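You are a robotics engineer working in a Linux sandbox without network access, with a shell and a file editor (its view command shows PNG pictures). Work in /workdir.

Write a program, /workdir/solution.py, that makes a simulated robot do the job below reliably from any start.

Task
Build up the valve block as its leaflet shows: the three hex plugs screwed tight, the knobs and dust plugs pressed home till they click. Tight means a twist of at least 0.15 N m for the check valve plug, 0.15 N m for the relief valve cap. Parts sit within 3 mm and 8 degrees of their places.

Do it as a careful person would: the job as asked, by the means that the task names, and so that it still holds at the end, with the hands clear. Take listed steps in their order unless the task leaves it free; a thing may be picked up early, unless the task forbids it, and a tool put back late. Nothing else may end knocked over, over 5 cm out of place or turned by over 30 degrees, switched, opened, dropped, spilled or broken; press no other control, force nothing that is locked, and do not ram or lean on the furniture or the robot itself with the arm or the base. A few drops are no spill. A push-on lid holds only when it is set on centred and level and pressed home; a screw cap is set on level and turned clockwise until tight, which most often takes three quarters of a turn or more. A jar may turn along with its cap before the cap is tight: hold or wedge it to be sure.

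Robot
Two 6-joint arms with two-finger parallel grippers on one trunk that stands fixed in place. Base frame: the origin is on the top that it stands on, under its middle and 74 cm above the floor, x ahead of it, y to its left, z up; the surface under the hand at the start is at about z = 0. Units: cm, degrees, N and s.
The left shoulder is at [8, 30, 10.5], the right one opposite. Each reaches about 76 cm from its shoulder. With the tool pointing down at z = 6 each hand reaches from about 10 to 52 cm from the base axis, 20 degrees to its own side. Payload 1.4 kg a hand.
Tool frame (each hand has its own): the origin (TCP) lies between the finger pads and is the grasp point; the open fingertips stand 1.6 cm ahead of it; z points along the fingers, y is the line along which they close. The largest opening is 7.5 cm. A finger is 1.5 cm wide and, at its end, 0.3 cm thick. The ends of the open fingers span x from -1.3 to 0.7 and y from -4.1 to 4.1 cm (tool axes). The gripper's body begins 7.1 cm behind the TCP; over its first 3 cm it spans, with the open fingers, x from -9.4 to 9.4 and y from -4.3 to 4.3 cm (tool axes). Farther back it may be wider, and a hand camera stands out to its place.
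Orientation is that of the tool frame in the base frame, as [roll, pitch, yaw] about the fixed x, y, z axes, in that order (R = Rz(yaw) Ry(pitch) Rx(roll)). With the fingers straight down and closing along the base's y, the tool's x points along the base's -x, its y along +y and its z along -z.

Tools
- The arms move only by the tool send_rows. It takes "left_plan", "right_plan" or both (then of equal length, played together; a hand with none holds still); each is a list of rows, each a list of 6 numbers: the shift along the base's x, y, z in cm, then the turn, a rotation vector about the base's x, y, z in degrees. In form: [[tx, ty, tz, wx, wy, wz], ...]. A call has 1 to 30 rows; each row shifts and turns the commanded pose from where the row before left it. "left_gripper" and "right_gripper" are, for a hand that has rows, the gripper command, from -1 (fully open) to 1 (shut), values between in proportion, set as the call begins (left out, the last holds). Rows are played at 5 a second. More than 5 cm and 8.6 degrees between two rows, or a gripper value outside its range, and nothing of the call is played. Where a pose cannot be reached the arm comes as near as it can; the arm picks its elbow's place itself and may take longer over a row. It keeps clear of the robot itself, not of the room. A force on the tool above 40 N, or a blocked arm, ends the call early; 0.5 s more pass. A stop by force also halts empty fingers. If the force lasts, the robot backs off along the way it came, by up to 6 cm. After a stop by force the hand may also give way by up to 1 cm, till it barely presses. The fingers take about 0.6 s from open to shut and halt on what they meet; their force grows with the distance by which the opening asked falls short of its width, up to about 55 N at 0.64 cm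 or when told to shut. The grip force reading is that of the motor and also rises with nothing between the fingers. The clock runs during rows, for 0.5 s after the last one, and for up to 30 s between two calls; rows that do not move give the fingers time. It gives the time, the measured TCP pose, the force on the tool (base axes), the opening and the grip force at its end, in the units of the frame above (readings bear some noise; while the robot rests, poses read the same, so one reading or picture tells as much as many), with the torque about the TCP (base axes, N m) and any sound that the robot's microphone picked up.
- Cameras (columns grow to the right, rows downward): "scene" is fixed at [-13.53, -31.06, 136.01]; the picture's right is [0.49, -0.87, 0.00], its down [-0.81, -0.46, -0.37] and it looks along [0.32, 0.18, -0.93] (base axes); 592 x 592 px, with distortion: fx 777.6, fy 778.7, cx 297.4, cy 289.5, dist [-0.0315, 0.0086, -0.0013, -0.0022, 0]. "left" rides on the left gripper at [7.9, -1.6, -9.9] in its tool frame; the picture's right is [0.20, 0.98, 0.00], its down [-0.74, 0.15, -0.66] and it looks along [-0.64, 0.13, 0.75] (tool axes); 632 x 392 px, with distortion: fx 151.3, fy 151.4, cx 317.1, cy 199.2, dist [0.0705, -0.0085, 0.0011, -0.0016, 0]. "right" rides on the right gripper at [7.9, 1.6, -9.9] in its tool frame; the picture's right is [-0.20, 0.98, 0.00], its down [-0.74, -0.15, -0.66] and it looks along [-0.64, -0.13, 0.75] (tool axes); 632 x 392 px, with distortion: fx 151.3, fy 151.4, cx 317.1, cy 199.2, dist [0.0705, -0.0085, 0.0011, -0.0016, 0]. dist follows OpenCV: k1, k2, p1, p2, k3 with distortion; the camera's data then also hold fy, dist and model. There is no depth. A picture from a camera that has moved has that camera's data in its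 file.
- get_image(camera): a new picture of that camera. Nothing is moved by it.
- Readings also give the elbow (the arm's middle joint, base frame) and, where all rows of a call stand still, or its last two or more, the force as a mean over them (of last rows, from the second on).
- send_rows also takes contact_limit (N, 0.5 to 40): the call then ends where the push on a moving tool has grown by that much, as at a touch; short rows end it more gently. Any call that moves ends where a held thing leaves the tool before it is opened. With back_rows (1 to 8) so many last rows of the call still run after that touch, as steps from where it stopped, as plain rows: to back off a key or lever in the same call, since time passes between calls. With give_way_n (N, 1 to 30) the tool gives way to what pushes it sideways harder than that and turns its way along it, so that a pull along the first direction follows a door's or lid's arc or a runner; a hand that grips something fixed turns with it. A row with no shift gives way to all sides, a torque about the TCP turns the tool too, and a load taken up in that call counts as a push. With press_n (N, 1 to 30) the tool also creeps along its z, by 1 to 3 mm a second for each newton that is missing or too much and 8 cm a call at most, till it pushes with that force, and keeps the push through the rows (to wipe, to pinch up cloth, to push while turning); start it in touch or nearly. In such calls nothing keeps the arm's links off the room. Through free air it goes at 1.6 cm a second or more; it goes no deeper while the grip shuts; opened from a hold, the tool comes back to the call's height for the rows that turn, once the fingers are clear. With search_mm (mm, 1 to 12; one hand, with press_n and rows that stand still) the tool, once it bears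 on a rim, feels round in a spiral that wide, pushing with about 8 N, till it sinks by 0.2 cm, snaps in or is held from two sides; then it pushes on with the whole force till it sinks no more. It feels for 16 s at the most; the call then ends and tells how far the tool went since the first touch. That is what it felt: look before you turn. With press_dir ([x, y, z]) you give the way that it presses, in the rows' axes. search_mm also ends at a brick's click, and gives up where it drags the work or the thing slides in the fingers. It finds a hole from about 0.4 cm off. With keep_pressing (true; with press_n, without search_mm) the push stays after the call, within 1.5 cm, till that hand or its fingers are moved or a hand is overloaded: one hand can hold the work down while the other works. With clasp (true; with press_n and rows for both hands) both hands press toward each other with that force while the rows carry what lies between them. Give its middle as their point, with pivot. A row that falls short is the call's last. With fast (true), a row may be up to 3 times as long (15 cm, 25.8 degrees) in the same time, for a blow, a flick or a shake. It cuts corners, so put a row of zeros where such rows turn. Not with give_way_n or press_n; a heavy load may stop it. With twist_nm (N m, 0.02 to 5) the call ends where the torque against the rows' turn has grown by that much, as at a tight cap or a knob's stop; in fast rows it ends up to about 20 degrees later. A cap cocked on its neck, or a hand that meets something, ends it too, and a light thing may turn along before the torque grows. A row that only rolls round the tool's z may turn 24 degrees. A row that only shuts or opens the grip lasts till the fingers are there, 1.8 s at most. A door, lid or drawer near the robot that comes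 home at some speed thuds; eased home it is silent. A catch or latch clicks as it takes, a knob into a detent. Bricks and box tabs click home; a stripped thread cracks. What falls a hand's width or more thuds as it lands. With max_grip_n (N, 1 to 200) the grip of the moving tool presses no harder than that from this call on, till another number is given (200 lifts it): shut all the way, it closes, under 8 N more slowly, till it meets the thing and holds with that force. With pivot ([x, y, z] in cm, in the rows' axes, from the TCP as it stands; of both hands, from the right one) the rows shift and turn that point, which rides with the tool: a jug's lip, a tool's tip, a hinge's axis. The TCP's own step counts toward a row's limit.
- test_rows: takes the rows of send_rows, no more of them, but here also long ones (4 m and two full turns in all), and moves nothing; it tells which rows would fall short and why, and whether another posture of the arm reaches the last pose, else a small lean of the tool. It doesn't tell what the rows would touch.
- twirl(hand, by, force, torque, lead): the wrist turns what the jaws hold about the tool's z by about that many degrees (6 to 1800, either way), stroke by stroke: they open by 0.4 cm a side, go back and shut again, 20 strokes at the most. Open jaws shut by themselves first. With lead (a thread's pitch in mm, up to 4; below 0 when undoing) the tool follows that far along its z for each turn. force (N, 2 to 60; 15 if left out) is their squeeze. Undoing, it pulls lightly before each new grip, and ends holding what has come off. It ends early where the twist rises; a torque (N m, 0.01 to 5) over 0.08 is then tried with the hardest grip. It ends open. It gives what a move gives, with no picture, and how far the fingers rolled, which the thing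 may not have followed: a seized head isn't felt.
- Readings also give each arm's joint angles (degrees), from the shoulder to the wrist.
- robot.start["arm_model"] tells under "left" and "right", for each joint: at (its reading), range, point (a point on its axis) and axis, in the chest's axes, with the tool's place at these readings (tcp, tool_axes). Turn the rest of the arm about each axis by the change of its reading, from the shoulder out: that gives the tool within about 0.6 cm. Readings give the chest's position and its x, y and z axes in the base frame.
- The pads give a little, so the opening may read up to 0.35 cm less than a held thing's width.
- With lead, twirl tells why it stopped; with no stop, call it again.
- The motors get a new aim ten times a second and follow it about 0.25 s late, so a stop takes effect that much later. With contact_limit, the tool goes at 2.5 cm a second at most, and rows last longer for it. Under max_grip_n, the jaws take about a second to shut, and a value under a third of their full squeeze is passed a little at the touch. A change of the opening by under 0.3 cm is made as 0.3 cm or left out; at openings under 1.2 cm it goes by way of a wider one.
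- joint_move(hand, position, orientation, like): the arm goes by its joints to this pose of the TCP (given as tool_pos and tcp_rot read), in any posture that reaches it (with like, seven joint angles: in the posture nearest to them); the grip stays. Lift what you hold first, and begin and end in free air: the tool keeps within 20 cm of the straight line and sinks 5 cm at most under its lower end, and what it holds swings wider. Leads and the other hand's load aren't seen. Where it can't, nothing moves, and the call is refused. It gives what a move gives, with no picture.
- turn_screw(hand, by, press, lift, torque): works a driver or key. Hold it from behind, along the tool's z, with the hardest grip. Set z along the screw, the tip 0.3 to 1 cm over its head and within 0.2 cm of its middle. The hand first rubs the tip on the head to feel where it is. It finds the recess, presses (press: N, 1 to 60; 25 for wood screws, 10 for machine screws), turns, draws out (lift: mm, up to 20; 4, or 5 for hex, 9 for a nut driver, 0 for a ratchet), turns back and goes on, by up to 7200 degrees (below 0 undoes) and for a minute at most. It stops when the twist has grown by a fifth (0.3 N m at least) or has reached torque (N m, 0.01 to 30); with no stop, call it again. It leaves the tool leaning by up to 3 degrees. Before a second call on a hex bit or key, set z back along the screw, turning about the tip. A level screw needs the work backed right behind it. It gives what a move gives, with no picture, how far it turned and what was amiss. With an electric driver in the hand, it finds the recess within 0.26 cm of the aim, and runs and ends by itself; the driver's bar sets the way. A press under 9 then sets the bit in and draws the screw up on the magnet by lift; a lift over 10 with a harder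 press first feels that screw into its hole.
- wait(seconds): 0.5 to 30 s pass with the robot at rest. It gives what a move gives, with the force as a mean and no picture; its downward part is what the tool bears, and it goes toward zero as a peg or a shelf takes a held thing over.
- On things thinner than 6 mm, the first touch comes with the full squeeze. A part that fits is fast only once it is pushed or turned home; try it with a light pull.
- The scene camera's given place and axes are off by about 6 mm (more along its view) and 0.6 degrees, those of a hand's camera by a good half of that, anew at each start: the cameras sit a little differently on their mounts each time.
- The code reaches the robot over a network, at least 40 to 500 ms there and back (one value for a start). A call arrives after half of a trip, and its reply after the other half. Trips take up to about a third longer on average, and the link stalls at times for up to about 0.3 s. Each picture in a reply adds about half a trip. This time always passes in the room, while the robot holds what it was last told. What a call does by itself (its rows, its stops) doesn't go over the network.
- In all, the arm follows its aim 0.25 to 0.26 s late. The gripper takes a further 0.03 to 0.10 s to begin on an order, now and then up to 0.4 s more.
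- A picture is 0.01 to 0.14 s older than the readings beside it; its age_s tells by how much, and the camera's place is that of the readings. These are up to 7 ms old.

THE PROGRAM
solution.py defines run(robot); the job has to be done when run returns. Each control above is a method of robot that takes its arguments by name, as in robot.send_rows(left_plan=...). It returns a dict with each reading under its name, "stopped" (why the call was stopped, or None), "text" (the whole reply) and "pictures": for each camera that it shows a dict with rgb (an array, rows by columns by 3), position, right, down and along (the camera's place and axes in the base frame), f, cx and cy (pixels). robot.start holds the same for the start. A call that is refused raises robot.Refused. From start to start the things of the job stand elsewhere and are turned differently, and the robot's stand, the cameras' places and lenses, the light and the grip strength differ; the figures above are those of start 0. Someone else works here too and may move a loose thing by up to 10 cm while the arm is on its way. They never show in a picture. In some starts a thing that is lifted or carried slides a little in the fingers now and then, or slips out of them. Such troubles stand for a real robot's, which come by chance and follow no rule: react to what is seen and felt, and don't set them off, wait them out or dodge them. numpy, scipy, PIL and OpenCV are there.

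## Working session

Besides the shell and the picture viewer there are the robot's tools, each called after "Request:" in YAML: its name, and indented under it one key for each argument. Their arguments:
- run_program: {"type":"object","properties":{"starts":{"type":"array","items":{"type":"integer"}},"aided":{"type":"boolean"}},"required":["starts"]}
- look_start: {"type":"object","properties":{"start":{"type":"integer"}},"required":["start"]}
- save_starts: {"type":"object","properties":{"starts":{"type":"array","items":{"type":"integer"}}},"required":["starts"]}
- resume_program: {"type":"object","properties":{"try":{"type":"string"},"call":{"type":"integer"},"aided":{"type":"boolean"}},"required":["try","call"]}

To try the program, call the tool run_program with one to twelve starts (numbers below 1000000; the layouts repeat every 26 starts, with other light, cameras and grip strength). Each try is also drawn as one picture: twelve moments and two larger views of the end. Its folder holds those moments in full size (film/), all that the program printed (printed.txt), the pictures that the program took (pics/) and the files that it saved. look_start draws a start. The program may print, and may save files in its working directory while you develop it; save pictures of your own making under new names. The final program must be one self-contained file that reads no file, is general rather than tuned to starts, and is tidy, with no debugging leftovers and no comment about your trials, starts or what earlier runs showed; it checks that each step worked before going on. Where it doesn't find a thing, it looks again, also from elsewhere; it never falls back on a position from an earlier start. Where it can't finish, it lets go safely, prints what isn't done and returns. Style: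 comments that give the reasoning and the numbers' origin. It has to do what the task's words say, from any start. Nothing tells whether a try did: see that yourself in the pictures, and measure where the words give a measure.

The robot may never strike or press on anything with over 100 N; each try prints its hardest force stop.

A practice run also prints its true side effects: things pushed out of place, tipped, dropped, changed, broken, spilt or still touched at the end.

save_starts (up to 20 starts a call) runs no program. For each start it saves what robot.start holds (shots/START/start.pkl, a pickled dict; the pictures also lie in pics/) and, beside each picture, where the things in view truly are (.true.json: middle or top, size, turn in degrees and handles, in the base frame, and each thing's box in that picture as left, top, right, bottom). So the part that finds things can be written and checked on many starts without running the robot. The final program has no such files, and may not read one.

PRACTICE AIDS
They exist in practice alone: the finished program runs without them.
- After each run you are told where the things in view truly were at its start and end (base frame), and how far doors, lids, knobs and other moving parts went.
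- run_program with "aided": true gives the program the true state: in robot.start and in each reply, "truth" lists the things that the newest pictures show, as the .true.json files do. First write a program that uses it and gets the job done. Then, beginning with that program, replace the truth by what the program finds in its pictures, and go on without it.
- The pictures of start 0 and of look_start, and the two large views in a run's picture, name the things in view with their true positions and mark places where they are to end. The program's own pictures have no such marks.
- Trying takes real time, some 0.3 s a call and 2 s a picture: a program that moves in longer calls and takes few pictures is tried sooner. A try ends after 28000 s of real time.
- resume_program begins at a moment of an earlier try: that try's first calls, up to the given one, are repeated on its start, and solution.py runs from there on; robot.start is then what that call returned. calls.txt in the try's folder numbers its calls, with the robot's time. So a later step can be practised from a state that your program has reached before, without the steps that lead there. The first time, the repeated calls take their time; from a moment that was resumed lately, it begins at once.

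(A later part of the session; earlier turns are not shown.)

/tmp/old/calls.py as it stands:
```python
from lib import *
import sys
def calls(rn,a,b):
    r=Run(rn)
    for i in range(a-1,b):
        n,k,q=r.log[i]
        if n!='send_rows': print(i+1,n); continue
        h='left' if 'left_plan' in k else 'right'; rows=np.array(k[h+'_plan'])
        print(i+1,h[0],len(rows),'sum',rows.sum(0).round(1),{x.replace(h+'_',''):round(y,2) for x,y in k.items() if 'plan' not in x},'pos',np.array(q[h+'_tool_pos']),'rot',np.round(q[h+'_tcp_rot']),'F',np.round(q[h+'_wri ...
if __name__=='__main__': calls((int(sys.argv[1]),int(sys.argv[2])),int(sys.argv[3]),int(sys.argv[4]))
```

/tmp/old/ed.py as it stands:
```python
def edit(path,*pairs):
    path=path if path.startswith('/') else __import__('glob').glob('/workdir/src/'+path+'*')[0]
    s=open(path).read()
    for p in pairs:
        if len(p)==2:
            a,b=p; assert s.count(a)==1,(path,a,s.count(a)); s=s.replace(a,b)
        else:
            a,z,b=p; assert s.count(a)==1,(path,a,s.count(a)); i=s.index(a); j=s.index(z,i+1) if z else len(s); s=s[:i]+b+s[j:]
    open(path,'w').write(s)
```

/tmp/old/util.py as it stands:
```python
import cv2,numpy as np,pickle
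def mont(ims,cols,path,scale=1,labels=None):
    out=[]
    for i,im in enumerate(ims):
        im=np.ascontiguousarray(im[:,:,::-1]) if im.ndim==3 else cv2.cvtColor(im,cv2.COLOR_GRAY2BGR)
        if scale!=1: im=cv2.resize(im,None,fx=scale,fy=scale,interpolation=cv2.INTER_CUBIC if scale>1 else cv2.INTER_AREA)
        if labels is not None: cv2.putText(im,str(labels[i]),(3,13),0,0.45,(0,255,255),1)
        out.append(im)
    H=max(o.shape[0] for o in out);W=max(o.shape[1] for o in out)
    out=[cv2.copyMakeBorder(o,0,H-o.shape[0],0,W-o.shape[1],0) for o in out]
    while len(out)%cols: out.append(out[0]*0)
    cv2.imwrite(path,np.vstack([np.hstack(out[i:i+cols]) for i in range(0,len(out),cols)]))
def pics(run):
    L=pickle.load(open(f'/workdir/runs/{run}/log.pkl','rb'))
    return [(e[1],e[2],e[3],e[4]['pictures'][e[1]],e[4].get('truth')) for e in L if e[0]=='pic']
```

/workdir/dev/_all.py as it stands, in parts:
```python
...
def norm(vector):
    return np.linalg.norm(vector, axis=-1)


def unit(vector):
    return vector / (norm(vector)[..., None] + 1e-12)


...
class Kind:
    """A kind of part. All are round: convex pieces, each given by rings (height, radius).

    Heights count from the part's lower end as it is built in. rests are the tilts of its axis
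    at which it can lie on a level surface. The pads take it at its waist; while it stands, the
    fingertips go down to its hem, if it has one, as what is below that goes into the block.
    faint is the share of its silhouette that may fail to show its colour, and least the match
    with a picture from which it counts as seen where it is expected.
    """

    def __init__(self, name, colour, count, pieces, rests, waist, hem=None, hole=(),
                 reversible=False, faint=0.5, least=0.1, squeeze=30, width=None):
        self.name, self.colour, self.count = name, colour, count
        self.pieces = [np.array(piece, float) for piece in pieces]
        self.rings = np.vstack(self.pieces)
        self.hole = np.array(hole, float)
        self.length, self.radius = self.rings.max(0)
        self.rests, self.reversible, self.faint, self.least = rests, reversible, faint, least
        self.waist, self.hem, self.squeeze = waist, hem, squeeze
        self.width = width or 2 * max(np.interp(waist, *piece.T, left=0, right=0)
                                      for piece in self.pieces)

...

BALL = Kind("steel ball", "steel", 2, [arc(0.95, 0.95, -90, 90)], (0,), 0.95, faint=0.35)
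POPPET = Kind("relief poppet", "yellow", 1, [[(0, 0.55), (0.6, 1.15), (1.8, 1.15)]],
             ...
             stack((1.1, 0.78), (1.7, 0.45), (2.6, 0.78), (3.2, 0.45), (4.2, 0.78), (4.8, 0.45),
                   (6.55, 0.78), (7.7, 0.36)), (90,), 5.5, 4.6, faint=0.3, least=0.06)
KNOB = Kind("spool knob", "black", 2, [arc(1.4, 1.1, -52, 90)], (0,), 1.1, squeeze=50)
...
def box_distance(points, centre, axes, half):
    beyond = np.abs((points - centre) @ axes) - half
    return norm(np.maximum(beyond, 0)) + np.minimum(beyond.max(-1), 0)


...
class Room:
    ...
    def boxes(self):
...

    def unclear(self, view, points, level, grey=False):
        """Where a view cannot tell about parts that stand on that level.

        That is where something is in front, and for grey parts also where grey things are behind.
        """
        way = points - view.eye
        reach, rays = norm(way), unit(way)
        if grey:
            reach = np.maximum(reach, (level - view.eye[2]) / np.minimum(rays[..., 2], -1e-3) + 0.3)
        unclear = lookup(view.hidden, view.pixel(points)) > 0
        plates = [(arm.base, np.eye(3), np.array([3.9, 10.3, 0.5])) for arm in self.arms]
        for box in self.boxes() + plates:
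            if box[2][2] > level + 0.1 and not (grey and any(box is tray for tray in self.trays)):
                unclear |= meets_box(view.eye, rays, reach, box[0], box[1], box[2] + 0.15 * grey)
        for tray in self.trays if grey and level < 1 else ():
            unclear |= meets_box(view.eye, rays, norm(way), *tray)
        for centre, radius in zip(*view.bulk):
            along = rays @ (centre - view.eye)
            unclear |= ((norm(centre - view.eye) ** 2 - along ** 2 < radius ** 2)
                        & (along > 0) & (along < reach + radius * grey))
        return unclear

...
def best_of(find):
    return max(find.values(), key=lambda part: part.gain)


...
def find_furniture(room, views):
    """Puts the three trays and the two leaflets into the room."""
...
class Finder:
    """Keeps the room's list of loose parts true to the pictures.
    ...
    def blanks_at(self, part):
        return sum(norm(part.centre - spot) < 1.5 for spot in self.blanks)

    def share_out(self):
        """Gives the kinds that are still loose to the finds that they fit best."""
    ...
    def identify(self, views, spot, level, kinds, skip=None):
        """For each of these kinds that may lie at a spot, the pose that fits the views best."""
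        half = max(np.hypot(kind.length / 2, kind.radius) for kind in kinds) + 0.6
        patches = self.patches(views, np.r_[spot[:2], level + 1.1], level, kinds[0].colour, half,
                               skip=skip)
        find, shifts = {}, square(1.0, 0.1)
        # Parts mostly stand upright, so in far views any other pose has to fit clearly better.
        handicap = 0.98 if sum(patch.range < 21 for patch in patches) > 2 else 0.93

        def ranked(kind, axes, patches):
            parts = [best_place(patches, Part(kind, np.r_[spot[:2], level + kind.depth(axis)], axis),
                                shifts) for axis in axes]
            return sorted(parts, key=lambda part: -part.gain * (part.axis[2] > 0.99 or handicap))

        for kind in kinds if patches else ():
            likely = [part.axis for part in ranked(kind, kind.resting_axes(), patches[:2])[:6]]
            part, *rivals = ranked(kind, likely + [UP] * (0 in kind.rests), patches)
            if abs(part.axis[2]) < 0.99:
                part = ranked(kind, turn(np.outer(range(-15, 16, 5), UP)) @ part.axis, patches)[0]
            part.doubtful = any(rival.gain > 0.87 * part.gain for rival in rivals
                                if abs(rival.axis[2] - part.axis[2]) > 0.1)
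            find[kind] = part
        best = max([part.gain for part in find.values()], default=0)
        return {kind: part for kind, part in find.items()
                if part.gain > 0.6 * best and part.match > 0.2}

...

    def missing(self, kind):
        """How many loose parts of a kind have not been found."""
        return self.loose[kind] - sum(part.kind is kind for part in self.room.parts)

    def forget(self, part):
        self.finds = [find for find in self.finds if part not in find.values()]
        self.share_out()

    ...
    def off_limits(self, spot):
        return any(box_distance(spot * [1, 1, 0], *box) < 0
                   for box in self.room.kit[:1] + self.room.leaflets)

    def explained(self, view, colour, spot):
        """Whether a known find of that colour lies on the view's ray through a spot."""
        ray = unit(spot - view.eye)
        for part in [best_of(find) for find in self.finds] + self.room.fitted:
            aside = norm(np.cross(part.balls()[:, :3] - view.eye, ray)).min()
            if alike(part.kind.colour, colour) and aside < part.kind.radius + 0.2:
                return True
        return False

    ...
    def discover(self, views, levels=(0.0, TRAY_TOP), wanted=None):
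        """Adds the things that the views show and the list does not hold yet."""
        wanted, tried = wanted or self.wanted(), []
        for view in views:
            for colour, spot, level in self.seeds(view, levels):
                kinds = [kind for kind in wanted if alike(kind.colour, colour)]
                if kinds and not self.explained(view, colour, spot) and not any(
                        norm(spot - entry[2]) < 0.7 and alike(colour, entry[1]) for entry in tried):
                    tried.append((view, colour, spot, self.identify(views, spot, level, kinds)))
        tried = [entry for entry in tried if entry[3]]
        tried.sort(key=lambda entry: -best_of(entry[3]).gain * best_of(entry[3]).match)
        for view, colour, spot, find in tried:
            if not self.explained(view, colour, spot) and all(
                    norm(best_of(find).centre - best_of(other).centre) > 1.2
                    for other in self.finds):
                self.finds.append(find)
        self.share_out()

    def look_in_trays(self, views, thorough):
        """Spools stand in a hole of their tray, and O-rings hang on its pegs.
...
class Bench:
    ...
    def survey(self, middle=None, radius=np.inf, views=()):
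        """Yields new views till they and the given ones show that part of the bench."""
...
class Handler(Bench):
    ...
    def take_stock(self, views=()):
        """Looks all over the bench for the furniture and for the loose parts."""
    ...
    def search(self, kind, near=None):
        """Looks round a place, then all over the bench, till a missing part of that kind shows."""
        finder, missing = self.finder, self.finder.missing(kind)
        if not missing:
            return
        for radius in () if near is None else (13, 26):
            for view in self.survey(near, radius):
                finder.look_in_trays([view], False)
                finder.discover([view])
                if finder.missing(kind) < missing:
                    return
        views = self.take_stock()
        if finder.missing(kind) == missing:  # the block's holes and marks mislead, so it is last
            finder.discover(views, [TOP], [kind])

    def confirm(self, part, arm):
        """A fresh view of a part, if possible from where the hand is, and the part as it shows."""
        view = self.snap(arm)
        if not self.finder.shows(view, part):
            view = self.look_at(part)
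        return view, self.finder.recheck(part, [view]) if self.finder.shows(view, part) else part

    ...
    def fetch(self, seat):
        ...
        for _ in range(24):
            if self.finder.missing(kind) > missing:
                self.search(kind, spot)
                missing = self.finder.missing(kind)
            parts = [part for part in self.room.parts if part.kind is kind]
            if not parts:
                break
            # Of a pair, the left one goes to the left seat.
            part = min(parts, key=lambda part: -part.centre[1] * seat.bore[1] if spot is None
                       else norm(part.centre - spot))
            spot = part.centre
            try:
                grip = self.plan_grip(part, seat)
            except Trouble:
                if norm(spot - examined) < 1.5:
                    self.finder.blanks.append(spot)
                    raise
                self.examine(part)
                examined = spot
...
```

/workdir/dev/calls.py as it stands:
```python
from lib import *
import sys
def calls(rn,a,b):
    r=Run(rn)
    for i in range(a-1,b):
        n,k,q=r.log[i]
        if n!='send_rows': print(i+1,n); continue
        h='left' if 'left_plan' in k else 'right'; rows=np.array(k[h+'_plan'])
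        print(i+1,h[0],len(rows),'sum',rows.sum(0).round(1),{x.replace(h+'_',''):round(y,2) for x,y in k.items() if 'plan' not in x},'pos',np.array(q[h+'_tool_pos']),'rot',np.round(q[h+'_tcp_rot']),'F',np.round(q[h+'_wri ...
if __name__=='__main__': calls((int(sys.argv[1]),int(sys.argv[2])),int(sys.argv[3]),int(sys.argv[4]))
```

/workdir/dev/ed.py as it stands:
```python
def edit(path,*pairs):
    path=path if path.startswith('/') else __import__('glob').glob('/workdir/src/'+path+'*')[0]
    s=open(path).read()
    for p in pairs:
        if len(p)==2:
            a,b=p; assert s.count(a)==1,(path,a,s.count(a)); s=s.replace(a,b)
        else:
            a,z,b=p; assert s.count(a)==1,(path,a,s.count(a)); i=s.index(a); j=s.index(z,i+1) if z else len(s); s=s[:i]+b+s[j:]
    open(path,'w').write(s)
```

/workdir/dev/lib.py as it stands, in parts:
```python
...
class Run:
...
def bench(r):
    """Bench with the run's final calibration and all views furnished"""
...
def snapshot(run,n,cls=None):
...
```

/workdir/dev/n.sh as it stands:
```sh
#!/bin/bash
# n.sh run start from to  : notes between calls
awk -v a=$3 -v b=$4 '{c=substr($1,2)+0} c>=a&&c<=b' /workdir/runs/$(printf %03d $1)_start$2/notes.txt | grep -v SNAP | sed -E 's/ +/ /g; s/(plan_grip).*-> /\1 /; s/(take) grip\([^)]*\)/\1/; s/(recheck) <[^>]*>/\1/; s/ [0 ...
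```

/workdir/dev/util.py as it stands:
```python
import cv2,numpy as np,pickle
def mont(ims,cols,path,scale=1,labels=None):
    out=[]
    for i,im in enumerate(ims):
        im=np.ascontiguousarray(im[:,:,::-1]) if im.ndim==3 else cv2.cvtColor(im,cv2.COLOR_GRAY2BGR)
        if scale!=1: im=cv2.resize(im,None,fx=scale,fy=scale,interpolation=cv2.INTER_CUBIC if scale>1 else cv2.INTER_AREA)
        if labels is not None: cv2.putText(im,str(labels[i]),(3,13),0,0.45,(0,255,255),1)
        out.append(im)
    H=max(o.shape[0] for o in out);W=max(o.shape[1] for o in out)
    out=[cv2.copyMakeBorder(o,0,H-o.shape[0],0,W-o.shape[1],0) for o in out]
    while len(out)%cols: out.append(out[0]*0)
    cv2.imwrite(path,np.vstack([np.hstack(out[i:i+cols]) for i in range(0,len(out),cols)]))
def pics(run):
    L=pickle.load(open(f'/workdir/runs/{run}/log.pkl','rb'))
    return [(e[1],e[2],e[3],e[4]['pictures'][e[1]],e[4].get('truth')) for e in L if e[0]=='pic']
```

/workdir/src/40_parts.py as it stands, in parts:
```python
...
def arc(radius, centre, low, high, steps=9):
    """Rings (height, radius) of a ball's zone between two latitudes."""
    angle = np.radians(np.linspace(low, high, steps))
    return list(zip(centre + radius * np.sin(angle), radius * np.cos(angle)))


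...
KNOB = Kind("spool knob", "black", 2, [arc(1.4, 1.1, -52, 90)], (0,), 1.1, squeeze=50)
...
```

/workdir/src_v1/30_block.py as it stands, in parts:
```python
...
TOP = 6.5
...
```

```bash
cd /workdir && export OMP_NUM_THREADS=1 && cat >> dev/t3.py <<'EOF'
_id=Finder.identify
def idn(self,views,spot,level,kinds,skip=None):
    r=_id(self,views,spot,level,kinds,skip)
    if norm((spot-p)[:2])<5: print('identify',spot.round(1),level,{k.name:(q.centre.round(1),round(q.gain,1),round(q.match,2)) for k,q in r.items()})
    return r
Finder.identify=idn
F.discover(V)
for f in F.finds: print({k.name:(q.centre.round(1),round(q.gain,1),round(q.match,2)) for k,q in f.items()})
print([(q.kind.name,q.centre.round(1),round(q.match,2)) for q in b.room.parts if q.kind is KNOB])
EOF
cd dev && python t3.py; W=200 ./n.sh 33 196 1 40 | head -50
```

```text
1 20.0 [('black', array([32.6, 34. ,  2.9]), np.float64(1.8)), ('steel', array([32.7, 34.4,  2.9]), np.float64(1.8))] [False, False]
7 32.0 [('black', array([32.8, 34.2,  2.9]), np.float64(1.8)), ('steel', array([33. , 35.1,  2.9]), np.float64(1.8))] [False, False]
26 22.0 [('black', array([33. , 33.8,  2.9]), np.float64(1.8)), ('steel', array([33.4, 34.4,  2.9]), np.float64(1.8))] [False, False]
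27 22.0 [('black', array([32.8, 33.7,  2.9]), np.float64(1.8)), ('steel', array([33. , 34.3,  2.9]), np.float64(1.8))] [False, False]
29 21.0 [('black', array([32.8, 33.8,  2.9]), np.float64(1.8)), ('steel', array([33. , 34.1,  2.9]), np.float64(1.8))] [False, False]
30 29.0 [('black', array([33.2, 34.3,  2.9]), np.float64(1.8)), ('steel', array([34. , 34.9,  2.9]), np.float64(1.8)), ('steel', array([32.6, 34.7,  2.9]), np.float64(1.8))] [False, False, False]
{'spool knob': (array([32.8, 33.9,  3.1]), np.float64(3.9), np.float64(0.75))}
[('valve spool', array([38.9, 26.7,  4.4]), np.float64(0.33)), ('check valve o-ring', array([22.5, 34.4,  2.9]), np.float64(0.6)), ('valve spool', array([ 40.5, -24.9,   4.4]), np.float64(0.24)), ('check valve o-ring', array([ 23.2, -31.2,   2.9]), np.float64(0.68)), ('relief valve o-ring', array([ 34.8, -31.2,   2.9]), np.float64(0.64))]
identify [32.6 34.   2.9] 1.8 {'spool knob': (array([32.8, 33.9,  3.1]), np.float64(3.9), np.float64(0.75))}
identify [33.  35.1  2.9] 1.8 {'spool knob': (array([32.8, 34.1,  3.1]), np.float64(4.0), np.float64(0.76))}
identify [33.4 34.4  2.9] 1.8 {'spool knob': (array([32.8, 33.9,  3.1]), np.float64(4.1), np.float64(0.79))}
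identify [34.4 37.   1.1] 0.0 {}
identify [34.  34.9  2.9] 1.8 {'spool knob': (array([33. , 33.9,  3.1]), np.float64(3.8), np.float64(0.73))}
{'valve spool': (array([38.9, 26.7,  4.4]), np.float64(2.4), np.float64(0.33))}
{'check valve o-ring': (array([22.5, 34.4,  2.9]), np.float64(3.9), np.float64(0.6))}
{'valve spool': (array([ 40.5, -24.9,   4.4]), np.float64(1.5), np.float64(0.24))}
{'check valve o-ring': (array([ 23.2, -31.2,   2.9]), np.float64(4.6), np.float64(0.68))}
{'relief valve o-ring': (array([ 34.8, -31.2,   2.9]), np.float64(5.2), np.float64(0.64))}
{'relief valve cap': (array([36.3,  0.2,  1.6]), np.float64(7.6), np.float64(0.76))}
{'check valve plug': (array([ 24.9, -25.4,   3.2]), np.float64(6.9), np.float64(0.68))}
{'check valve plug': (array([47. , 24.9,  1.4]), np.float64(6.2), np.float64(0.71))}
{'relief spring': (array([38.1, 11. ,  1.4]), np.float64(3.0), np.float64(0.38)), 'red dust plug': (array([38.1, 11. ,  1.2]), np.float64(4.9), np.float64(0.86))}
{'spool knob': (array([32.8, 33.9,  3.1]), np.float64(4.1), np.float64(0.79))}
{'relief poppet': (array([15.1, 27. ,  0.9]), np.float64(4.1), np.float64(0.78)), 'check spring': (array([15.1, 27.1,  1. ]), np.float64(3.3), np.float64(0.6))}
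{'return spring': (array([ 51.1, -26.7,   1.1]), np.float64(3.1), np.float64(0.7)), 'blue dust plug': (array([ 50.8, -26.8,   1.2]), np.float64(4.4), np.float64(0.72))}
{'spool knob': (array([ 16.8, -31. ,   1.3]), np.float64(3.8), np.float64(0.74))}
{'relief spring': (array([46.2, 32.8,  1.4]), np.float64(4.3), np.float64(0.63))}
{'check spring': (array([ 18.2, -12.6,   1. ]), np.float64(3.5), np.float64(0.68))}
{'return spring': (array([39.5,  5.1,  1.1]), np.float64(2.9), np.float64(0.75))}
{'return spring': (array([ 26.5, -41.4,   1.1]), np.float64(2.7), np.float64(0.69))}
{'check spring': (array([29.3, 13.1,  1. ]), np.float64(2.5), np.float64(0.61))}
{'steel ball': (array([16.3,  3.3,  0.9]), np.float64(1.0), np.float64(0.42))}
{'steel ball': (array([32.9, 18.3,  2.7]), np.float64(1.0), np.float64(0.43))}
[('spool knob', array([32.8, 33.9,  3.1]), np.float64(0.79)), ('spool knob', array([ 16.8, -31. ,   1.3]), np.float64(0.74))]
```

```bash
cd /workdir && cat dev/n.sh; head -40 runs/033_start196/notes.txt | cut -c1-200; grep -n "knob" runs/033_start196/notes.txt | cut -c1-220 | head -40
```

```text
#!/bin/bash
# n.sh run start from to  : notes between calls
awk -v a=$3 -v b=$4 '{c=substr($1,2)+0} c>=a&&c<=b' /workdir/runs/$(printf %03d $1)_start$2/notes.txt | grep -v SNAP | sed -E 's/ +/ /g; s/(plan_grip).*-> /\1 /; s/(take) grip\([^)]*\)/\1/; s/(recheck) <[^>]*>/\1/; s/ [0-9]+s\]/]/' | cut -c1-${W:-190}
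[41 p18 81s]   STOCK
[66 p30 128s] block [26.07 -0.14  6.5 ] able ['left', 'right'] cpu 38
[66 p30 128s]     <valve spool [38.94 26.54  4.45] t0 g2.3 m0.29>
[66 p30 128s]     <check valve o-ring [22.44 34.47  2.88] t0 g3.9 m0.60>
[66 p30 128s]     <valve spool [ 40.54 -24.81   4.45] t0 g1.1 m0.17>
[66 p30 128s]     <check valve o-ring [ 23.17 -31.25   2.88] t0 g4.5 m0.67>
[66 p30 128s]     <relief valve o-ring [ 34.83 -31.04   2.88] t0 g4.3 m0.61>
[66 p30 128s]     <relief valve cap [36.31  0.13  1.6 ] t0 g7.4 m0.74>
[66 p30 128s]     <check valve plug [ 24.88 -25.36   3.15] t0 g6.8 m0.66>
[66 p30 128s]     <check valve plug [47.   24.87  1.35] t0 g6.0 m0.71>
[66 p30 128s]     <red dust plug [38.11 11.    1.15] t0 g4.9 m0.86>
[66 p30 128s]     <relief poppet [15.09 27.04  0.9 ] t0 g4.1 m0.78>
[66 p30 128s]     <relief spring [46.11 32.59  1.35] t0 g4.9 m0.62>
[66 p30 128s]     <spool knob [ 16.76 -30.97   1.25] t0 g3.8 m0.73>
[66 p30 128s]     <check spring [ 18.24 -12.65   1.  ] t0 g3.6 m0.68>
[66 p30 128s]     <blue dust plug [ 50.91 -26.7    1.15] t0 g3.6 m0.66>
[66 p30 128s]     <return spring [39.56  5.07  1.1 ] t0 g2.9 m0.75>
[66 p30 128s]     <return spring [ 26.46 -41.45   1.1 ] t0 g2.7 m0.69>
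[66 p30 128s]     <check spring [29.3  13.06  1.  ] t0 g2.5 m0.61>
[66 p30 128s]     <steel ball [32.85 18.28  2.75] t0 g1.1 m0.47>
[66 p30 128s]     <steel ball [16.27  3.28  0.95] t0 g1.0 m0.43>
[66 p30 128s] FIT [relief poppet +0.0] cpu 38
[66 p30 128s] SNAP 66 [relief poppet +0.0]
[69 p31 161s]   recheck <relief poppet [15.09 27.04  0.9 ] t0 g4.1 m0.78> pic31 -> <relief poppet [14.79 27.18  0.9 ] t0 g4.0 m0.75> | truth-belief [ 0.31 -0.08 -0.  ] tilt 0 DOUBT
[71 p32 166s]   look_at <relief poppet [14.79 27.18  0.9 ] t0 g4.0 m0.75> pic31 -> pic32 | 
[74 p33 175s]   look_at <relief poppet [14.79 27.18  0.9 ] t0 g4.0 m0.75> pic31 pic32 -> pic33 | 
[74 p33 175s]   recheck <relief poppet [14.79 27.18  0.9 ] t0 g4.0 m0.75> pic31 pic32 pic33 -> <relief poppet [14.81 27.2   0.9 ] t0 g4.2 m0.80> | truth-belief [ 0.29 -0.1  -0.  ] tilt 0
[74 p33 175s]   examine <relief poppet [14.79 27.18  0.9 ] t0 g4.0 m0.75> pic31 -> None | 
[106 p33 175s]   !! plan_grip Trouble there is no way to take the relief poppet
[106 p33 175s]   RECOVER
[108 p33 182s] FIT [relief poppet +0.0] cpu 43
[108 p33 182s] SNAP 108 [relief poppet +0.0]
[140 p33 182s]   !! plan_grip Trouble there is no way to take the relief poppet
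[143 p34 194s]   look_at <relief poppet [14.81 27.2   0.9 ] t0 g4.2 m0.80>  -> pic34 | 
[145 p35 198s]   look_at <relief poppet [14.81 27.2   0.9 ] t0 g4.2 m0.80> pic34 -> pic35 | 
[147 p36 205s]   look_at <relief poppet [14.81 27.2   0.9 ] t0 g4.2 m0.80> pic34 pic35 -> pic36 | 
[147 p36 205s]   recheck <relief poppet [14.81 27.2   0.9 ] t0 g4.2 m0.80> pic34 pic35 pic36 -> <relief poppet [15.13 27.18  0.9 ] t0 g4.2 m0.77> | truth-belief [-0.03 -0.08 -0.  ] tilt 0
[147 p36 205s]   examine <relief poppet [14.81 27.2   0.9 ] t0 g4.2 m0.80> -> None | 
[150 p37 211s]   recheck <relief poppet [15.13 27.18  0.9 ] t0 g4.2 m0.77> pic37 -> <relief poppet [14.79 27.16  0.9 ] t0 g4.2 m0.78> | truth-belief [ 0.31 -0.06 -0.  ] tilt 0
[159 p37 223s]   touch grip(left tilt 12 op 3.6 direct True askew False risk 3.5 left 0 q [  0. -20. 147.  64.  86.  20.]) -> -0.05355067876363839 | 
14:[66 p30 128s]     <spool knob [ 16.76 -30.97   1.25] t0 g3.8 m0.73>
304:[958 p141 1850s] FIT [spool knob +3.3] cpu 132
305:[958 p141 1850s] SNAP 958 [spool knob +3.3]
306:[958 p141 1850s]   !! plan_grip Trouble there is no way to take the spool knob
307:[960 p142 1858s]   look_at <spool knob [31.63 -1.01  1.25] t0 g0.8 m0.28>  -> pic142 | 
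308:[962 p143 1864s]   look_at <spool knob [31.63 -1.01  1.25] t0 g0.8 m0.28> pic142 -> pic143 | 
309:[965 p144 1872s]   look_at <spool knob [31.63 -1.01  1.25] t0 g0.8 m0.28> pic142 pic143 -> pic144 | 
310:[965 p144 1872s]   recheck <spool knob [31.63 -1.01  1.25] t0 g0.8 m0.28> pic142 pic143 pic144 -> None | None
311:[965 p144 1872s]   examine <spool knob [31.63 -1.01  1.25] t0 g0.8 m0.28> -> None | 
312:[965 p144 1872s]   SEARCH spool knob [31.63 -1.01  1.25]
313:[974 p148 1891s]   search spool knob [31.63 -1.01  1.25] -> None | 
314:[974 p148 1891s]   !! plan_grip Trouble there is no way to take the spool knob
316:[976 p148 1897s] FIT [spool knob +3.3] cpu 141
317:[976 p148 1897s] SNAP 976 [spool knob +3.3]
318:[976 p148 1897s]   !! plan_grip Trouble there is no way to take the spool knob
319:[979 p149 1908s]   look_at <spool knob [31.65 -1.63  1.25] t0 g1.2 m0.35>  -> pic149 | 
320:[981 p150 1912s]   look_at <spool knob [31.65 -1.63  1.25] t0 g1.2 m0.35> pic149 -> pic150 | 
321:[984 p151 1921s]   look_at <spool knob [31.65 -1.63  1.25] t0 g1.2 m0.35> pic149 pic150 -> pic151 | 
322:[984 p151 1921s]   recheck <spool knob [31.65 -1.63  1.25] t0 g1.2 m0.35> pic149 pic150 pic151 -> None | None
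323:[984 p151 1921s]   examine <spool knob [31.65 -1.63  1.25] t0 g1.2 m0.35> -> None | 
324:[984 p151 1921s]   SEARCH spool knob [31.65 -1.63  1.25]
325:[995 p156 1939s]   search spool knob [31.65 -1.63  1.25] -> None | 
326:[995 p156 1939s]   !! plan_grip Trouble there is no way to take the spool knob
328:[997 p156 1946s] FIT [spool knob +3.3] cpu 151
329:[997 p156 1946s] SNAP 997 [spool knob +3.3]
330:[997 p156 1946s]   !! plan_grip Trouble there is no way to take the spool knob
331:[1000 p157 1958s]   look_at <spool knob [31.5  -2.84  1.25] t0 g1.2 m0.37>  -> pic157 | 
332:[1003 p158 1967s]   look_at <spool knob [31.5  -2.84  1.25] t0 g1.2 m0.37> pic157 -> pic158 | 
333:[1005 p159 1972s]   look_at <spool knob [31.5  -2.84  1.25] t0 g1.2 m0.37> pic157 pic158 -> pic159 | 
334:[1005 p159 1972s]   recheck <spool knob [31.5  -2.84  1.25] t0 g1.2 m0.37> pic157 pic158 pic159 -> None | None
335:[1005 p159 1972s]   examine <spool knob [31.5  -2.84  1.25] t0 g1.2 m0.37> -> None | 
336:[1005 p159 1972s]   SEARCH spool knob [31.5  -2.84  1.25]
337:[1024 p167 2010s]   search spool knob [31.5  -2.84  1.25] -> None | 
338:[1024 p167 2010s]   !! plan_grip Trouble there is no way to take the spool knob
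341:[1057 p182 2071s] FIT [spool knob +3.3] cpu 166
342:[1057 p182 2071s] SNAP 1057 [spool knob +3.3]
343:[1059 p183 2077s]   find_hole <spool knob [32.82 34.01  3.05] t0 g3.7 m0.71> pic183 pic178 pic180 pic177 -> False | [0. 0. 1.]
344:[1059 p183 2077s]   recheck <spool knob [32.82 34.01  3.05] t0 g4.0 m0.77> pic183 -> <spool knob [32.66 33.93  3.05] t0 g3.7 m0.71> | truth-belief [0.14 0.17 0.05] tilt 0 DOUBT
345:[1061 p184 2081s]   look_at <spool knob [32.66 33.93  3.05] t0 g3.7 m0.71> pic183 -> pic184 | 
346:[1063 p185 2086s]   look_at <spool knob [32.66 33.93  3.05] t0 g3.7 m0.71> pic183 pic184 -> pic185 | 
```

```bash
cd /workdir/dev && export OMP_NUM_THREADS=1 && cat > t3.py <<'EOF'
from lib import *
job,t=snapshot('033_start196',66)
for f in job.finder.finds: print({k.name:(q.centre.round(1),round(q.gain,1),round(q.match,2)) for k,q in f.items()})
print(job.finder.loose)
print([(b[0].round(1),) for b in job.room.trays], job.room.kit[0][0], job.room.kit[0][1], job.room.leaflets)
p=np.array([32.8,33.9,3.1])
print(job.finder.off_limits(p))
r=Run((33,196)); r.vd={n:d for n,d in r.vd.items() if n<=30}; b=bench(r); V=[v for v in b.views if v.number>6]; find_furniture(b.room,V); F=Finder(b.room)
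print([(b[0].round(1),) for b in b.room.trays], b.room.kit[0][0], b.room.leaflets)
print(F.off_limits(p))
EOF
python t3.py
```

```text
{'valve spool': (array([38.9, 26.5,  4.4]), np.float64(2.3), np.float64(0.29))}
{'check valve o-ring': (array([22.4, 34.5,  2.9]), np.float64(3.9), np.float64(0.6))}
{'check valve o-ring': (array([33.1, 33.8,  2.9]), np.float64(2.0), np.float64(0.29))}
{'valve spool': (array([ 40.5, -24.8,   4.4]), np.float64(1.1), np.float64(0.17))}
{'check valve o-ring': (array([ 23.2, -31.2,   2.9]), np.float64(4.5), np.float64(0.67))}
{'relief valve o-ring': (array([ 34.8, -31. ,   2.9]), np.float64(4.3), np.float64(0.61))}
{'relief valve cap': (array([36.3,  0.1,  1.6]), np.float64(7.4), np.float64(0.74))}
{'check valve plug': (array([ 24.9, -25.4,   3.2]), np.float64(6.8), np.float64(0.66))}
{'check valve plug': (array([47. , 24.9,  1.4]), np.float64(6.0), np.float64(0.71))}
{'relief spring': (array([38.1, 11. ,  1.4]), np.float64(3.0), np.float64(0.39)), 'red dust plug': (array([38.1, 11. ,  1.2]), np.float64(4.9), np.float64(0.86))}
{'relief poppet': (array([15.1, 27. ,  0.9]), np.float64(4.1), np.float64(0.78)), 'check spring': (array([15.1, 27.1,  1. ]), np.float64(3.3), np.float64(0.6))}
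{'relief spring': (array([46.1, 32.6,  1.4]), np.float64(4.9), np.float64(0.62))}
{'spool knob': (array([ 16.8, -31. ,   1.3]), np.float64(3.8), np.float64(0.73))}
{'check spring': (array([ 18.2, -12.7,   1. ]), np.float64(3.6), np.float64(0.68))}
{'return spring': (array([ 51.1, -26.7,   1.1]), np.float64(3.0), np.float64(0.69)), 'blue dust plug': (array([ 50.9, -26.7,   1.2]), np.float64(3.6), np.float64(0.66))}
{'return spring': (array([39.6,  5.1,  1.1]), np.float64(2.9), np.float64(0.75))}
{'return spring': (array([ 26.5, -41.5,   1.1]), np.float64(2.7), np.float64(0.69))}
{'check spring': (array([29.3, 13.1,  1. ]), np.float64(2.5), np.float64(0.61))}
{'steel ball': (array([32.9, 18.3,  2.7]), np.float64(1.1), np.float64(0.47))}
{'steel ball': (array([16.3,  3.3,  0.9]), np.float64(1.0), np.float64(0.43))}
{<_all.Kind object at 0x7f4c3ae4f770>: 2, <_all.Kind object at 0x7f4c3a190690>: 1, <_all.Kind object at 0x7f4c3a1907d0>: 2, <_all.Kind object at 0x7f4c3a5fad70>: 1, <_all.Kind object at 0x7f4c3a5faea0>: 2, <_all.Kind object at 0x7f4c3aefb890>: 1, <_all.Kind object at 0x7f4c3a1b8050>: 2, <_all.Kind object at 0x7f4c3a1b8160>: 1, <_all.Kind object at 0x7f4c3a181a50>: 2, <_all.Kind object at 0x7f4c3a181b50>: 2, <_all.Kind object at 0x7f4c3a6234d0>: 2, <_all.Kind object at 0x7f4c3a6235c0>: 1, <_all.Kind object at 0x7f4c3a676890>: 1}
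[(array([30.3, 27.4,  0. ]),), (array([ 31.7, -25. ,   0. ]),)] [33.76 52.02  0.  ] [[ 1.    0.01  0.  ]
 [-0.01  1.   -0.  ]
 [-0.    0.    1.  ]] [(array([56.86, -2.1 , 13.67]), array([[ 0.95, -0.09,  0.31],
       [ 0.08,  1.  ,  0.03],
       [-0.31,  0.  ,  0.95]]), array([ 5., 22., 20.])), (array([58.46, 74.02, 13.67]), array([[ 0.95,  0.  ,  0.31],
       [ 0.  ,  1.  ,  0.  ],
       [-0.31,  0.  ,  0.95]]), array([ 5., 26., 20.]))]
False
[(array([30.3, 27.4,  0. ]),), (array([ 31.7, -25. ,   0. ]),)] [33.76 52.02  0.  ] [(array([56.46, -0.5 , 13.67]), array([[ 0.95, -0.09,  0.31],
       [ 0.08,  1.  ,  0.03],
       [-0.31,  0.  ,  0.95]]), array([ 5., 22., 20.])), (array([58.46, 74.02, 13.67]), array([[ 0.95,  0.  ,  0.31],
       [ 0.  ,  1.  ,  0.  ],
       [-0.31,  0.  ,  0.95]]), array([ 5., 26., 20.]))]
False
```

```bash
cd /workdir/dev && cat > e1.py <<'EOF'
from ed import edit
edit('50',('''    def unclear(self, view, points, level, grey=False):''','''    def overlap(self, part):
        """How deep a part that lay there would reach into the block or a tray."""
        balls = part.balls()
        return max((balls[:, 3] - box_distance(balls[:, :3], *box)).max()
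                   for box in self.boxes() if box[2][2] < 8)

    def unclear(self, view, points, level, grey=False):'''))
edit('55',('''            find[kind] = part
        best = max''','''            if self.room.overlap(part) < 0.55:  # else it is a shadow on a side of the block
                find[kind] = part
        best = max'''),
('''    def missing(self, kind):''','''    def forget(self''','''    def missing(self, kind, match=0.0):
        """How many loose parts of a kind have not been found, with a match above that."""
        return self.loose[kind] - sum(part.kind is kind and part.match > match
                                      for part in self.room.parts)

'''),
('''        ray = unit(spot - view.eye)
        for part in [best_of(find) for find in self.finds] + self.room.fitted:
''','''        ray = unit(spot - view.eye)
        known = [part for part in map(best_of, self.finds) if part.match > part.kind.sure]
        for part in known + self.room.fitted:
'''),
('''        """Whether a known find of that colour lies''','''        """Whether a sure find of that colour lies'''),
('''            if not self.explained(view, colour, spot) and all(''','''        self.share_out()''','''            if not self.explained(view, colour, spot):
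                near = [other for other in self.finds
                        if norm(best_of(find).centre - best_of(other).centre) < 1.2]
                if near:  # another reading of what lies there
                    near[0].update({**find, **near[0]})
                else:
                    self.finds.append(find)
'''))
edit('40',('''    faint is the share of its silhouette''','''    """

    def __init__(self, name, colour''','''    faint is the share of its silhouette that may fail to show its colour. From the match least
    it counts as seen where it is expected, and from sure anywhere: shadows and marks match by
    up to 0.4, and so does polished steel.
'''),
('''faint=0.5, least=0.1, squeeze=30, width=None):''','''faint=0.5, least=0.1, sure=0.42, squeeze=30, width=None):'''),
('''        self.rests, self.reversible, self.faint, self.least = rests, reversible, faint, least
''','''        self.rests, self.reversible = rests, reversible
        self.faint, self.least, self.sure = faint, least, sure
'''),
('''BALL = Kind("steel ball", "steel", 2, [arc(0.95, 0.95, -90, 90)], (0,), 0.95, faint=0.35)''',
'''BALL = Kind("steel ball", "steel", 2, [arc(0.95, 0.95, -90, 90)], (0,), 0.95, faint=0.35, sure=0.3)'''),
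('''(7.7, 0.36)), (90,), 5.5, 4.6, faint=0.3, least=0.06)''','''(7.7, 0.36)), (90,), 5.5, 4.6, faint=0.3, least=0.06, sure=0.1)'''))
edit('70',('''        finder, missing = self.finder, self.finder.missing(kind)
''','''    def confirm(''','''        finder, missing = self.finder, self.finder.missing(kind, kind.sure)
        if not finder.missing(kind):
            return
        for radius in () if near is None else (13, 26):
            for view in self.survey(near, radius):
                finder.look_in_trays([view], False)
                finder.discover([view])
                if finder.missing(kind, kind.sure) < missing:
                    return
        views = self.take_stock()
        if finder.missing(kind, kind.sure) >= missing:
            finder.discover(views, [TOP], [kind])  # last, as the block's holes and marks mislead

'''),
('''            part = min(parts, key=lambda part: -part.centre[1] * seat.bore[1] if spot is None
                       else norm(part.centre - spot))
''','''            part = min(parts, key=lambda part: norm(part.centre - spot) if spot is not None else (
                self.finder.blanks_at(part), -part.centre[1] * seat.bore[1]))
'''))
EOF
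python e1.py; cat dead2.py; grep -n "is_tight\|tighten\|!!" ../runs/033_start187/notes.txt | cut -c1-200
```

```text
from why import *
import glob,time,sys
rnd=np.random.default_rng(int(sys.argv[1])); tot=0
for run in sys.argv[2:]:
    d=f'/workdir/runs/032_start{run}'
    n=min(int(f.split('_')[-1][:-4]) for f in glob.glob(d+'/snap_*')); job,_=snapshot(d.split('/')[-1],n); out=[]; room=job.room; P=list(room.parts); k=0
    job.put_poses=lambda *a:([],[1,1])
    while k<110:
        p=P[rnd.integers(len(P))]
        if p.perched and p.kind is not KNOB: continue
        c=p.centre[:2]+circle(360)[rnd.integers(360),:2]*rnd.uniform(3,10); ax=p.kind.resting_axes(); ax=UP if rnd.random()<.7 else ax[rnd.integers(len(ax))]
        q=Part(p.kind,np.r_[c,p.kind.depth(ax)],ax); room.parts=[x for x in P if x is not p]
        g=min([box_distance(q.centre,*b) for b in room.boxes()]+[rod_distance(q.centre,*r) for r in room.rods()])-q.kind.radius
        if g<0.3 or c[0]<6: continue
        k+=1; room.parts.append(q)
        try: job.plan_grip(q,job.seats[0])
        except Trouble:
            names=['tray']*2+['kit']*3+['leaf']*2+['block','foot','wall','corner']; D={n:box_distance(q.centre,*b) for n,b in zip(names[::-1],room.boxes()[::-1]) if box_distance(q.centre,*b)<5}
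            D.update({('mast' if i<2 else 'base' if i<4 else 'part'):rod_distance(q.centre,*r) for i,r in enumerate(room.rods([q])) if rod_distance(q.centre,*r)<4})
            print(run,q.kind.name,q.centre.round(1),'t%.0f'%tilt_of(ax),{a:round(float(b),1) for a,b in D.items()})
65:[162 p44 400s]   !! plan_grip Trouble there is no way to take the relief spring
66:[162 p44 400s]   !! plan_grip Trouble there is no way to take the relief spring
73:[172 p48 432s]   !! plan_grip Trouble there is no way to take the relief spring
74:[172 p48 432s]   !! plan_grip Trouble there is no way to take the relief spring
78:[174 p48 437s]   !! plan_grip Trouble there is no way to take the relief spring
85:[183 p52 465s]   !! plan_grip Trouble there is no way to take the relief spring
195:[488 p96 1138s]   is_tight right -> True | (0.49, 2.99)
196:[491 p97 1142s]   tighten [relief valve cap +0.0] -> True | pic97 no truth
202:[504 p99 1157s]   !! plan_grip Trouble there is no way to take the check valve plug
224:[656 p110 1526s]   is_tight left -> False | (0.06, 2.89)
226:[674 p110 1570s]   is_tight left -> False | (0.03, 0.0)
227:[687 p110 1607s]   is_tight left -> True | (0.37, 2.68)
228:[690 p111 1611s]   tighten [check valve plug +6.6] -> True | pic111 truth [-0.2   0.03  0.05] tilt 0
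240:[801 p116 1904s]   is_tight right -> True | (0.39, 2.65)
241:[804 p117 1907s]   tighten [check valve plug -6.6] -> True | pic117 no truth
```

```bash
cd /workdir/dev && export OMP_NUM_THREADS=1; python calls.py 33 187 650 690 | cut -c1-210; (time timeout 500 python dead2.py 1 160 161 164) 2>&1 | tail -40
```

```text
650 l 4 sum [ 0.3  0.4  0.1  1.3 -1.2 -1.8] {} pos [22.67  4.34  9.63] rot [174.   1.  31.] F [ 1. -3.  2.] w 3.04  
651 l 4 sum [-0.2 -0.1 -0.  -0.2  0.5 -2.1] {} pos [22.64  4.3   9.63] rot [174.   1.  29.] F [ 1. -3.  2.] w 3.02  
652 l 4 sum [-0.  -0.   0.   0.1 -0.2 -2. ] {} pos [22.62  4.29  9.63] rot [174.   1.  26.] F [ 2. -2.  2.] w 2.99  
653 l 4 sum [ 0.2  0.1  0.1  0.4 -0.8 -1.9] {} pos [22.7   4.33  9.66] rot [174.   1.  25.] F [ 1. -3.  2.] w 2.99  
654 l 4 sum [ 0.1 -0.3  0.  -0.5 -0.5 -2. ] {} pos [22.63  4.28  9.67] rot [174.   1.  22.] F [ 1. -3.  3.] w 2.94  
655 l 4 sum [-0.1  0.3 -0.   0.7  0.1 -2. ] {} pos [22.54  4.26  9.67] rot [174.   1.  20.] F [ 0. -3.  2.] w 2.94  
656 l 4 sum [ 0.1 -0.3  0.1 -0.5 -0.5 -2. ] {} pos [22.53  4.25  9.71] rot [174.   0.  18.] F [-1. -2.  2.] w 2.89  
657 l 4 sum [0. 0. 0. 0. 0. 0.] {'gripper': -0.12} pos [22.62  4.31  9.7 ] rot [174.   0.  18.] F [ 0. -1.  1.] w 4.19  
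658 l 16 sum [ 0.5  0.1 -0.4 -1.8  6.7 80.1] {'max_grip_n': 200} pos [22.98  4.64  9.37] rot [178.   6.  96.] F [-2.  2. -1.] w 4.19  
659 l 14 sum [-0.1  0.3  0.  -4.   4.6 59.7] {} pos [23.17  4.87  9.22] rot [-177.    5.  156.] F [ 1. -1.  1.] w 4.19  
660 l 17 sum [ 0.1  0.1  0.3 -3.7  4.9 59.7] {} pos [23.29  4.89  9.64] rot [-174.    0. -143.] F [ 0. -2.  1.] w 4.19  
661 l 4 sum [-0.6 -0.3  0.   0.1  1.9 -1.7] {} pos [23.01  4.73  9.66] rot [-174.   -1. -144.] F [ 0.  0. -1.] w 4.19  
662 l 7 sum [0. 0. 0. 0. 0. 0.] {'gripper': 1.0, 'max_grip_n': 20} pos [23.01  4.61  9.66] rot [-174.   -1. -144.] F [-0. -1.  0.] w 3.04  
663 l 8 sum [  0.5  -0.1  -0.4   2.9  -3.8 -30.2] {'twist_nm': 0.3} pos [23.41  4.66  9.48] rot [-174.    4. -172.] F [-2.  2. -1.] w 2.65  
664 l 10 sum [ -0.4  -0.3  -0.1   0.4  -1.2 -30. ] {'twist_nm': 0.3} pos [23.57  4.32  9.42] rot [-176.    6.  159.] F [ 0.  1. -1.] w 2.81  
665 l 4 sum [ 0.9 -0.4  0.1 -1.7 -1.2  0.4] {} pos [23.71  4.27  9.41] rot [-176.    6.  159.] F [-2.  2. -0.] w 2.81  
666 l 4 sum [-0.2  0.2  0.   0.6  0.3 -2. ] {} pos [24.88  4.17  9.46] rot [-177.    9.  155.] F [-0.  2. -2.] w 0.0 stopped in row 4 (le 
667 l 4 sum [-2.1  0.6 -0.9  2.3  4.7 -2.7] {} pos [24.77  4.11  9.45] rot [-177.    9.  154.] F [ 3. -0.  4.] w 0.0  
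668 l 4 sum [-0.  -0.  -0.   0.  -0.1 -2. ] {} pos [24.76  4.09  9.44] rot [-177.    9.  152.] F [3. 0. 3.] w 0.0  
669 l 4 sum [ 0.3 -0.4  0.4 -0.7 -0.7 -2. ] {} pos [24.77  4.08  9.45] rot [-177.    9.  150.] F [ 2.  2. -0.] w 0.0  
670 l 4 sum [ 0.3 -0.4  0.4 -0.7 -0.7 -2. ] {} pos [24.77  4.03  9.44] rot [-178.    9.  147.] F [ 1.  4. -1.] w 0.0  
671 l 4 sum [-0.3  0.4 -0.4  0.8  0.4 -2. ] {} pos [24.74  4.01  9.43] rot [-178.    9.  146.] F [2. 0. 0.] w 0.0  
672 l 4 sum [ 0.3 -0.4  0.4 -0.7 -0.7 -2. ] {} pos [24.75  3.99  9.43] rot [-178.   10.  144.] F [ 1.  2. -1.] w 0.0  
673 l 4 sum [-0.  -0.  -0.   0.1 -0.2 -2. ] {} pos [24.72  3.97  9.45] rot [-178.   10.  141.] F [ 1.  2. -1.] w 0.0  
674 l 4 sum [-0.  -0.  -0.   0.1 -0.2 -2. ] {} pos [24.71  3.92  9.44] rot [-179.    9.  139.] F [ 1.  2. -1.] w 0.0  
675 l 6 sum [ -1.3   0.9  -0.5   2.6   0.1 -12.3] {'twist_nm': 0.3} pos [24.43  3.67  9.43] rot [179.  10. 126.] F [ 6. -1.  3.] w 0.0  
676 l 10 sum [ -0.1  -0.1   0.4   0.8  -3.2 -29.8] {'twist_nm': 0.3} pos [24.06  3.39  9.47] rot [175.   8.  96.] F [ 4. -3.  2.] w 0.0  
677 l 10 sum [ -0.1  -0.1   0.1   1.3  -2.9 -29.8] {'twist_nm': 0.3} pos [23.64  3.19  9.54] rot [172.   5.  66.] F [ 4. -3. -0.] w 0.0  
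678 l 10 sum [ -0.1  -0.    0.1   1.1  -3.  -29.8] {'twist_nm': 0.3} pos [23.56  2.94  9.79] rot [171.   1.  37.] F [ 5. -3.  1.] w 0.0  
679 l 4 sum [0. 0. 0. 0. 0. 0.] {'gripper': -0.12} pos [24.58  1.25 10.29] rot [166.   1.  35.] F [ 6. -4. -2.] w 4.13  
680 l 15 sum [ 0.9 -0.4 -0.1 -5.3  7.7 61.4] {'max_grip_n': 200} pos [25.7   3.05 10.13] rot [171.   9.  95.] F [5. 3. 0.] w 4.13  
681 l 14 sum [-0.2  0.9  0.1 -5.2  5.4 59.6] {} pos [22.93  4.7   9.21] rot [-177.    4.  156.] F [ 2. -2.  1.] w 4.19  
682 l 17 sum [ 0.8 -0.1  0.2 -3.7  2.7 59.8] {} pos [23.06  4.79  9.61] rot [-174.    0. -143.] F [ 2. -2.  0.] w 4.19  
683 l 7 sum [0. 0. 0. 0. 0. 0.] {'gripper': 1.0, 'max_grip_n': 20} pos [23.14  4.68  9.56] rot [-174.    0. -143.] F [ 0. -4.  0.] w 3.02  
684 l 8 sum [ -0.4  -0.6  -0.3   2.1  -1.  -32. ] {'twist_nm': 0.3} pos [23.11  4.6   9.36] rot [-175.    3. -173.] F [-1.  1.  0.] w 2.81  
685 l 10 sum [ -0.1  -0.1  -0.2   1.5  -2.1 -29.9] {'twist_nm': 0.3} pos [23.32  4.52  9.32] rot [-176.    4.  175.] F [ 1. -0.  3.] w 2.7 stopped in row 6 (le 
686 l 4 sum [ 0.1 -0.4 -0.  -0.  -0.2 -2.9] {} pos [23.33  4.49  9.28] rot [-176.    4.  176.] F [-2.  2. -0.] w 2.68  
687 l 4 sum [ 0.  -0.4  0.  -0.9 -0.  -2.1] {} pos [23.31  4.43  9.29] rot [-176.    4.  175.] F [-2.  2.  0.] w 2.68  
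688 l 4 sum [0. 0. 0. 0. 0. 0.] {'gripper': -0.12} pos [23.29  4.34  9.29] rot [-175.    4.  173.] F [-1.  2. -2.] w 4.19  
689 l 6 sum [-0.1  0.6  3.4 -0.5 -0.3  3.2] {'max_grip_n': 200} pos [23.23  4.55 11.57] rot [-176.    4.  175.] F [-2. -1. -2.] w 4.19  
690 get_image
160 red dust plug [ 13.6 -33.    1.2] t0 {'base': 3.1, 'part': 4.0}
160 spool knob [ 23.1 -77.2   1.3] t0 {'wall': 1.9}
160 check spring [ 19.6 -29.7   0.9] t90 {'foot': 4.5, 'block': 1.4, 'part': 3.3}
160 check spring [ 13.6 -28.3   0.9] t90 {'base': 2.7}
161 check valve plug [11.8 35.   1.4] t0 {'base': 2.6}
164 check spring [ 8.8 22.3  1. ] t0 {'base': 3.2}

real	7m6.979s
user	7m3.576s
sys	0m1.101s
```

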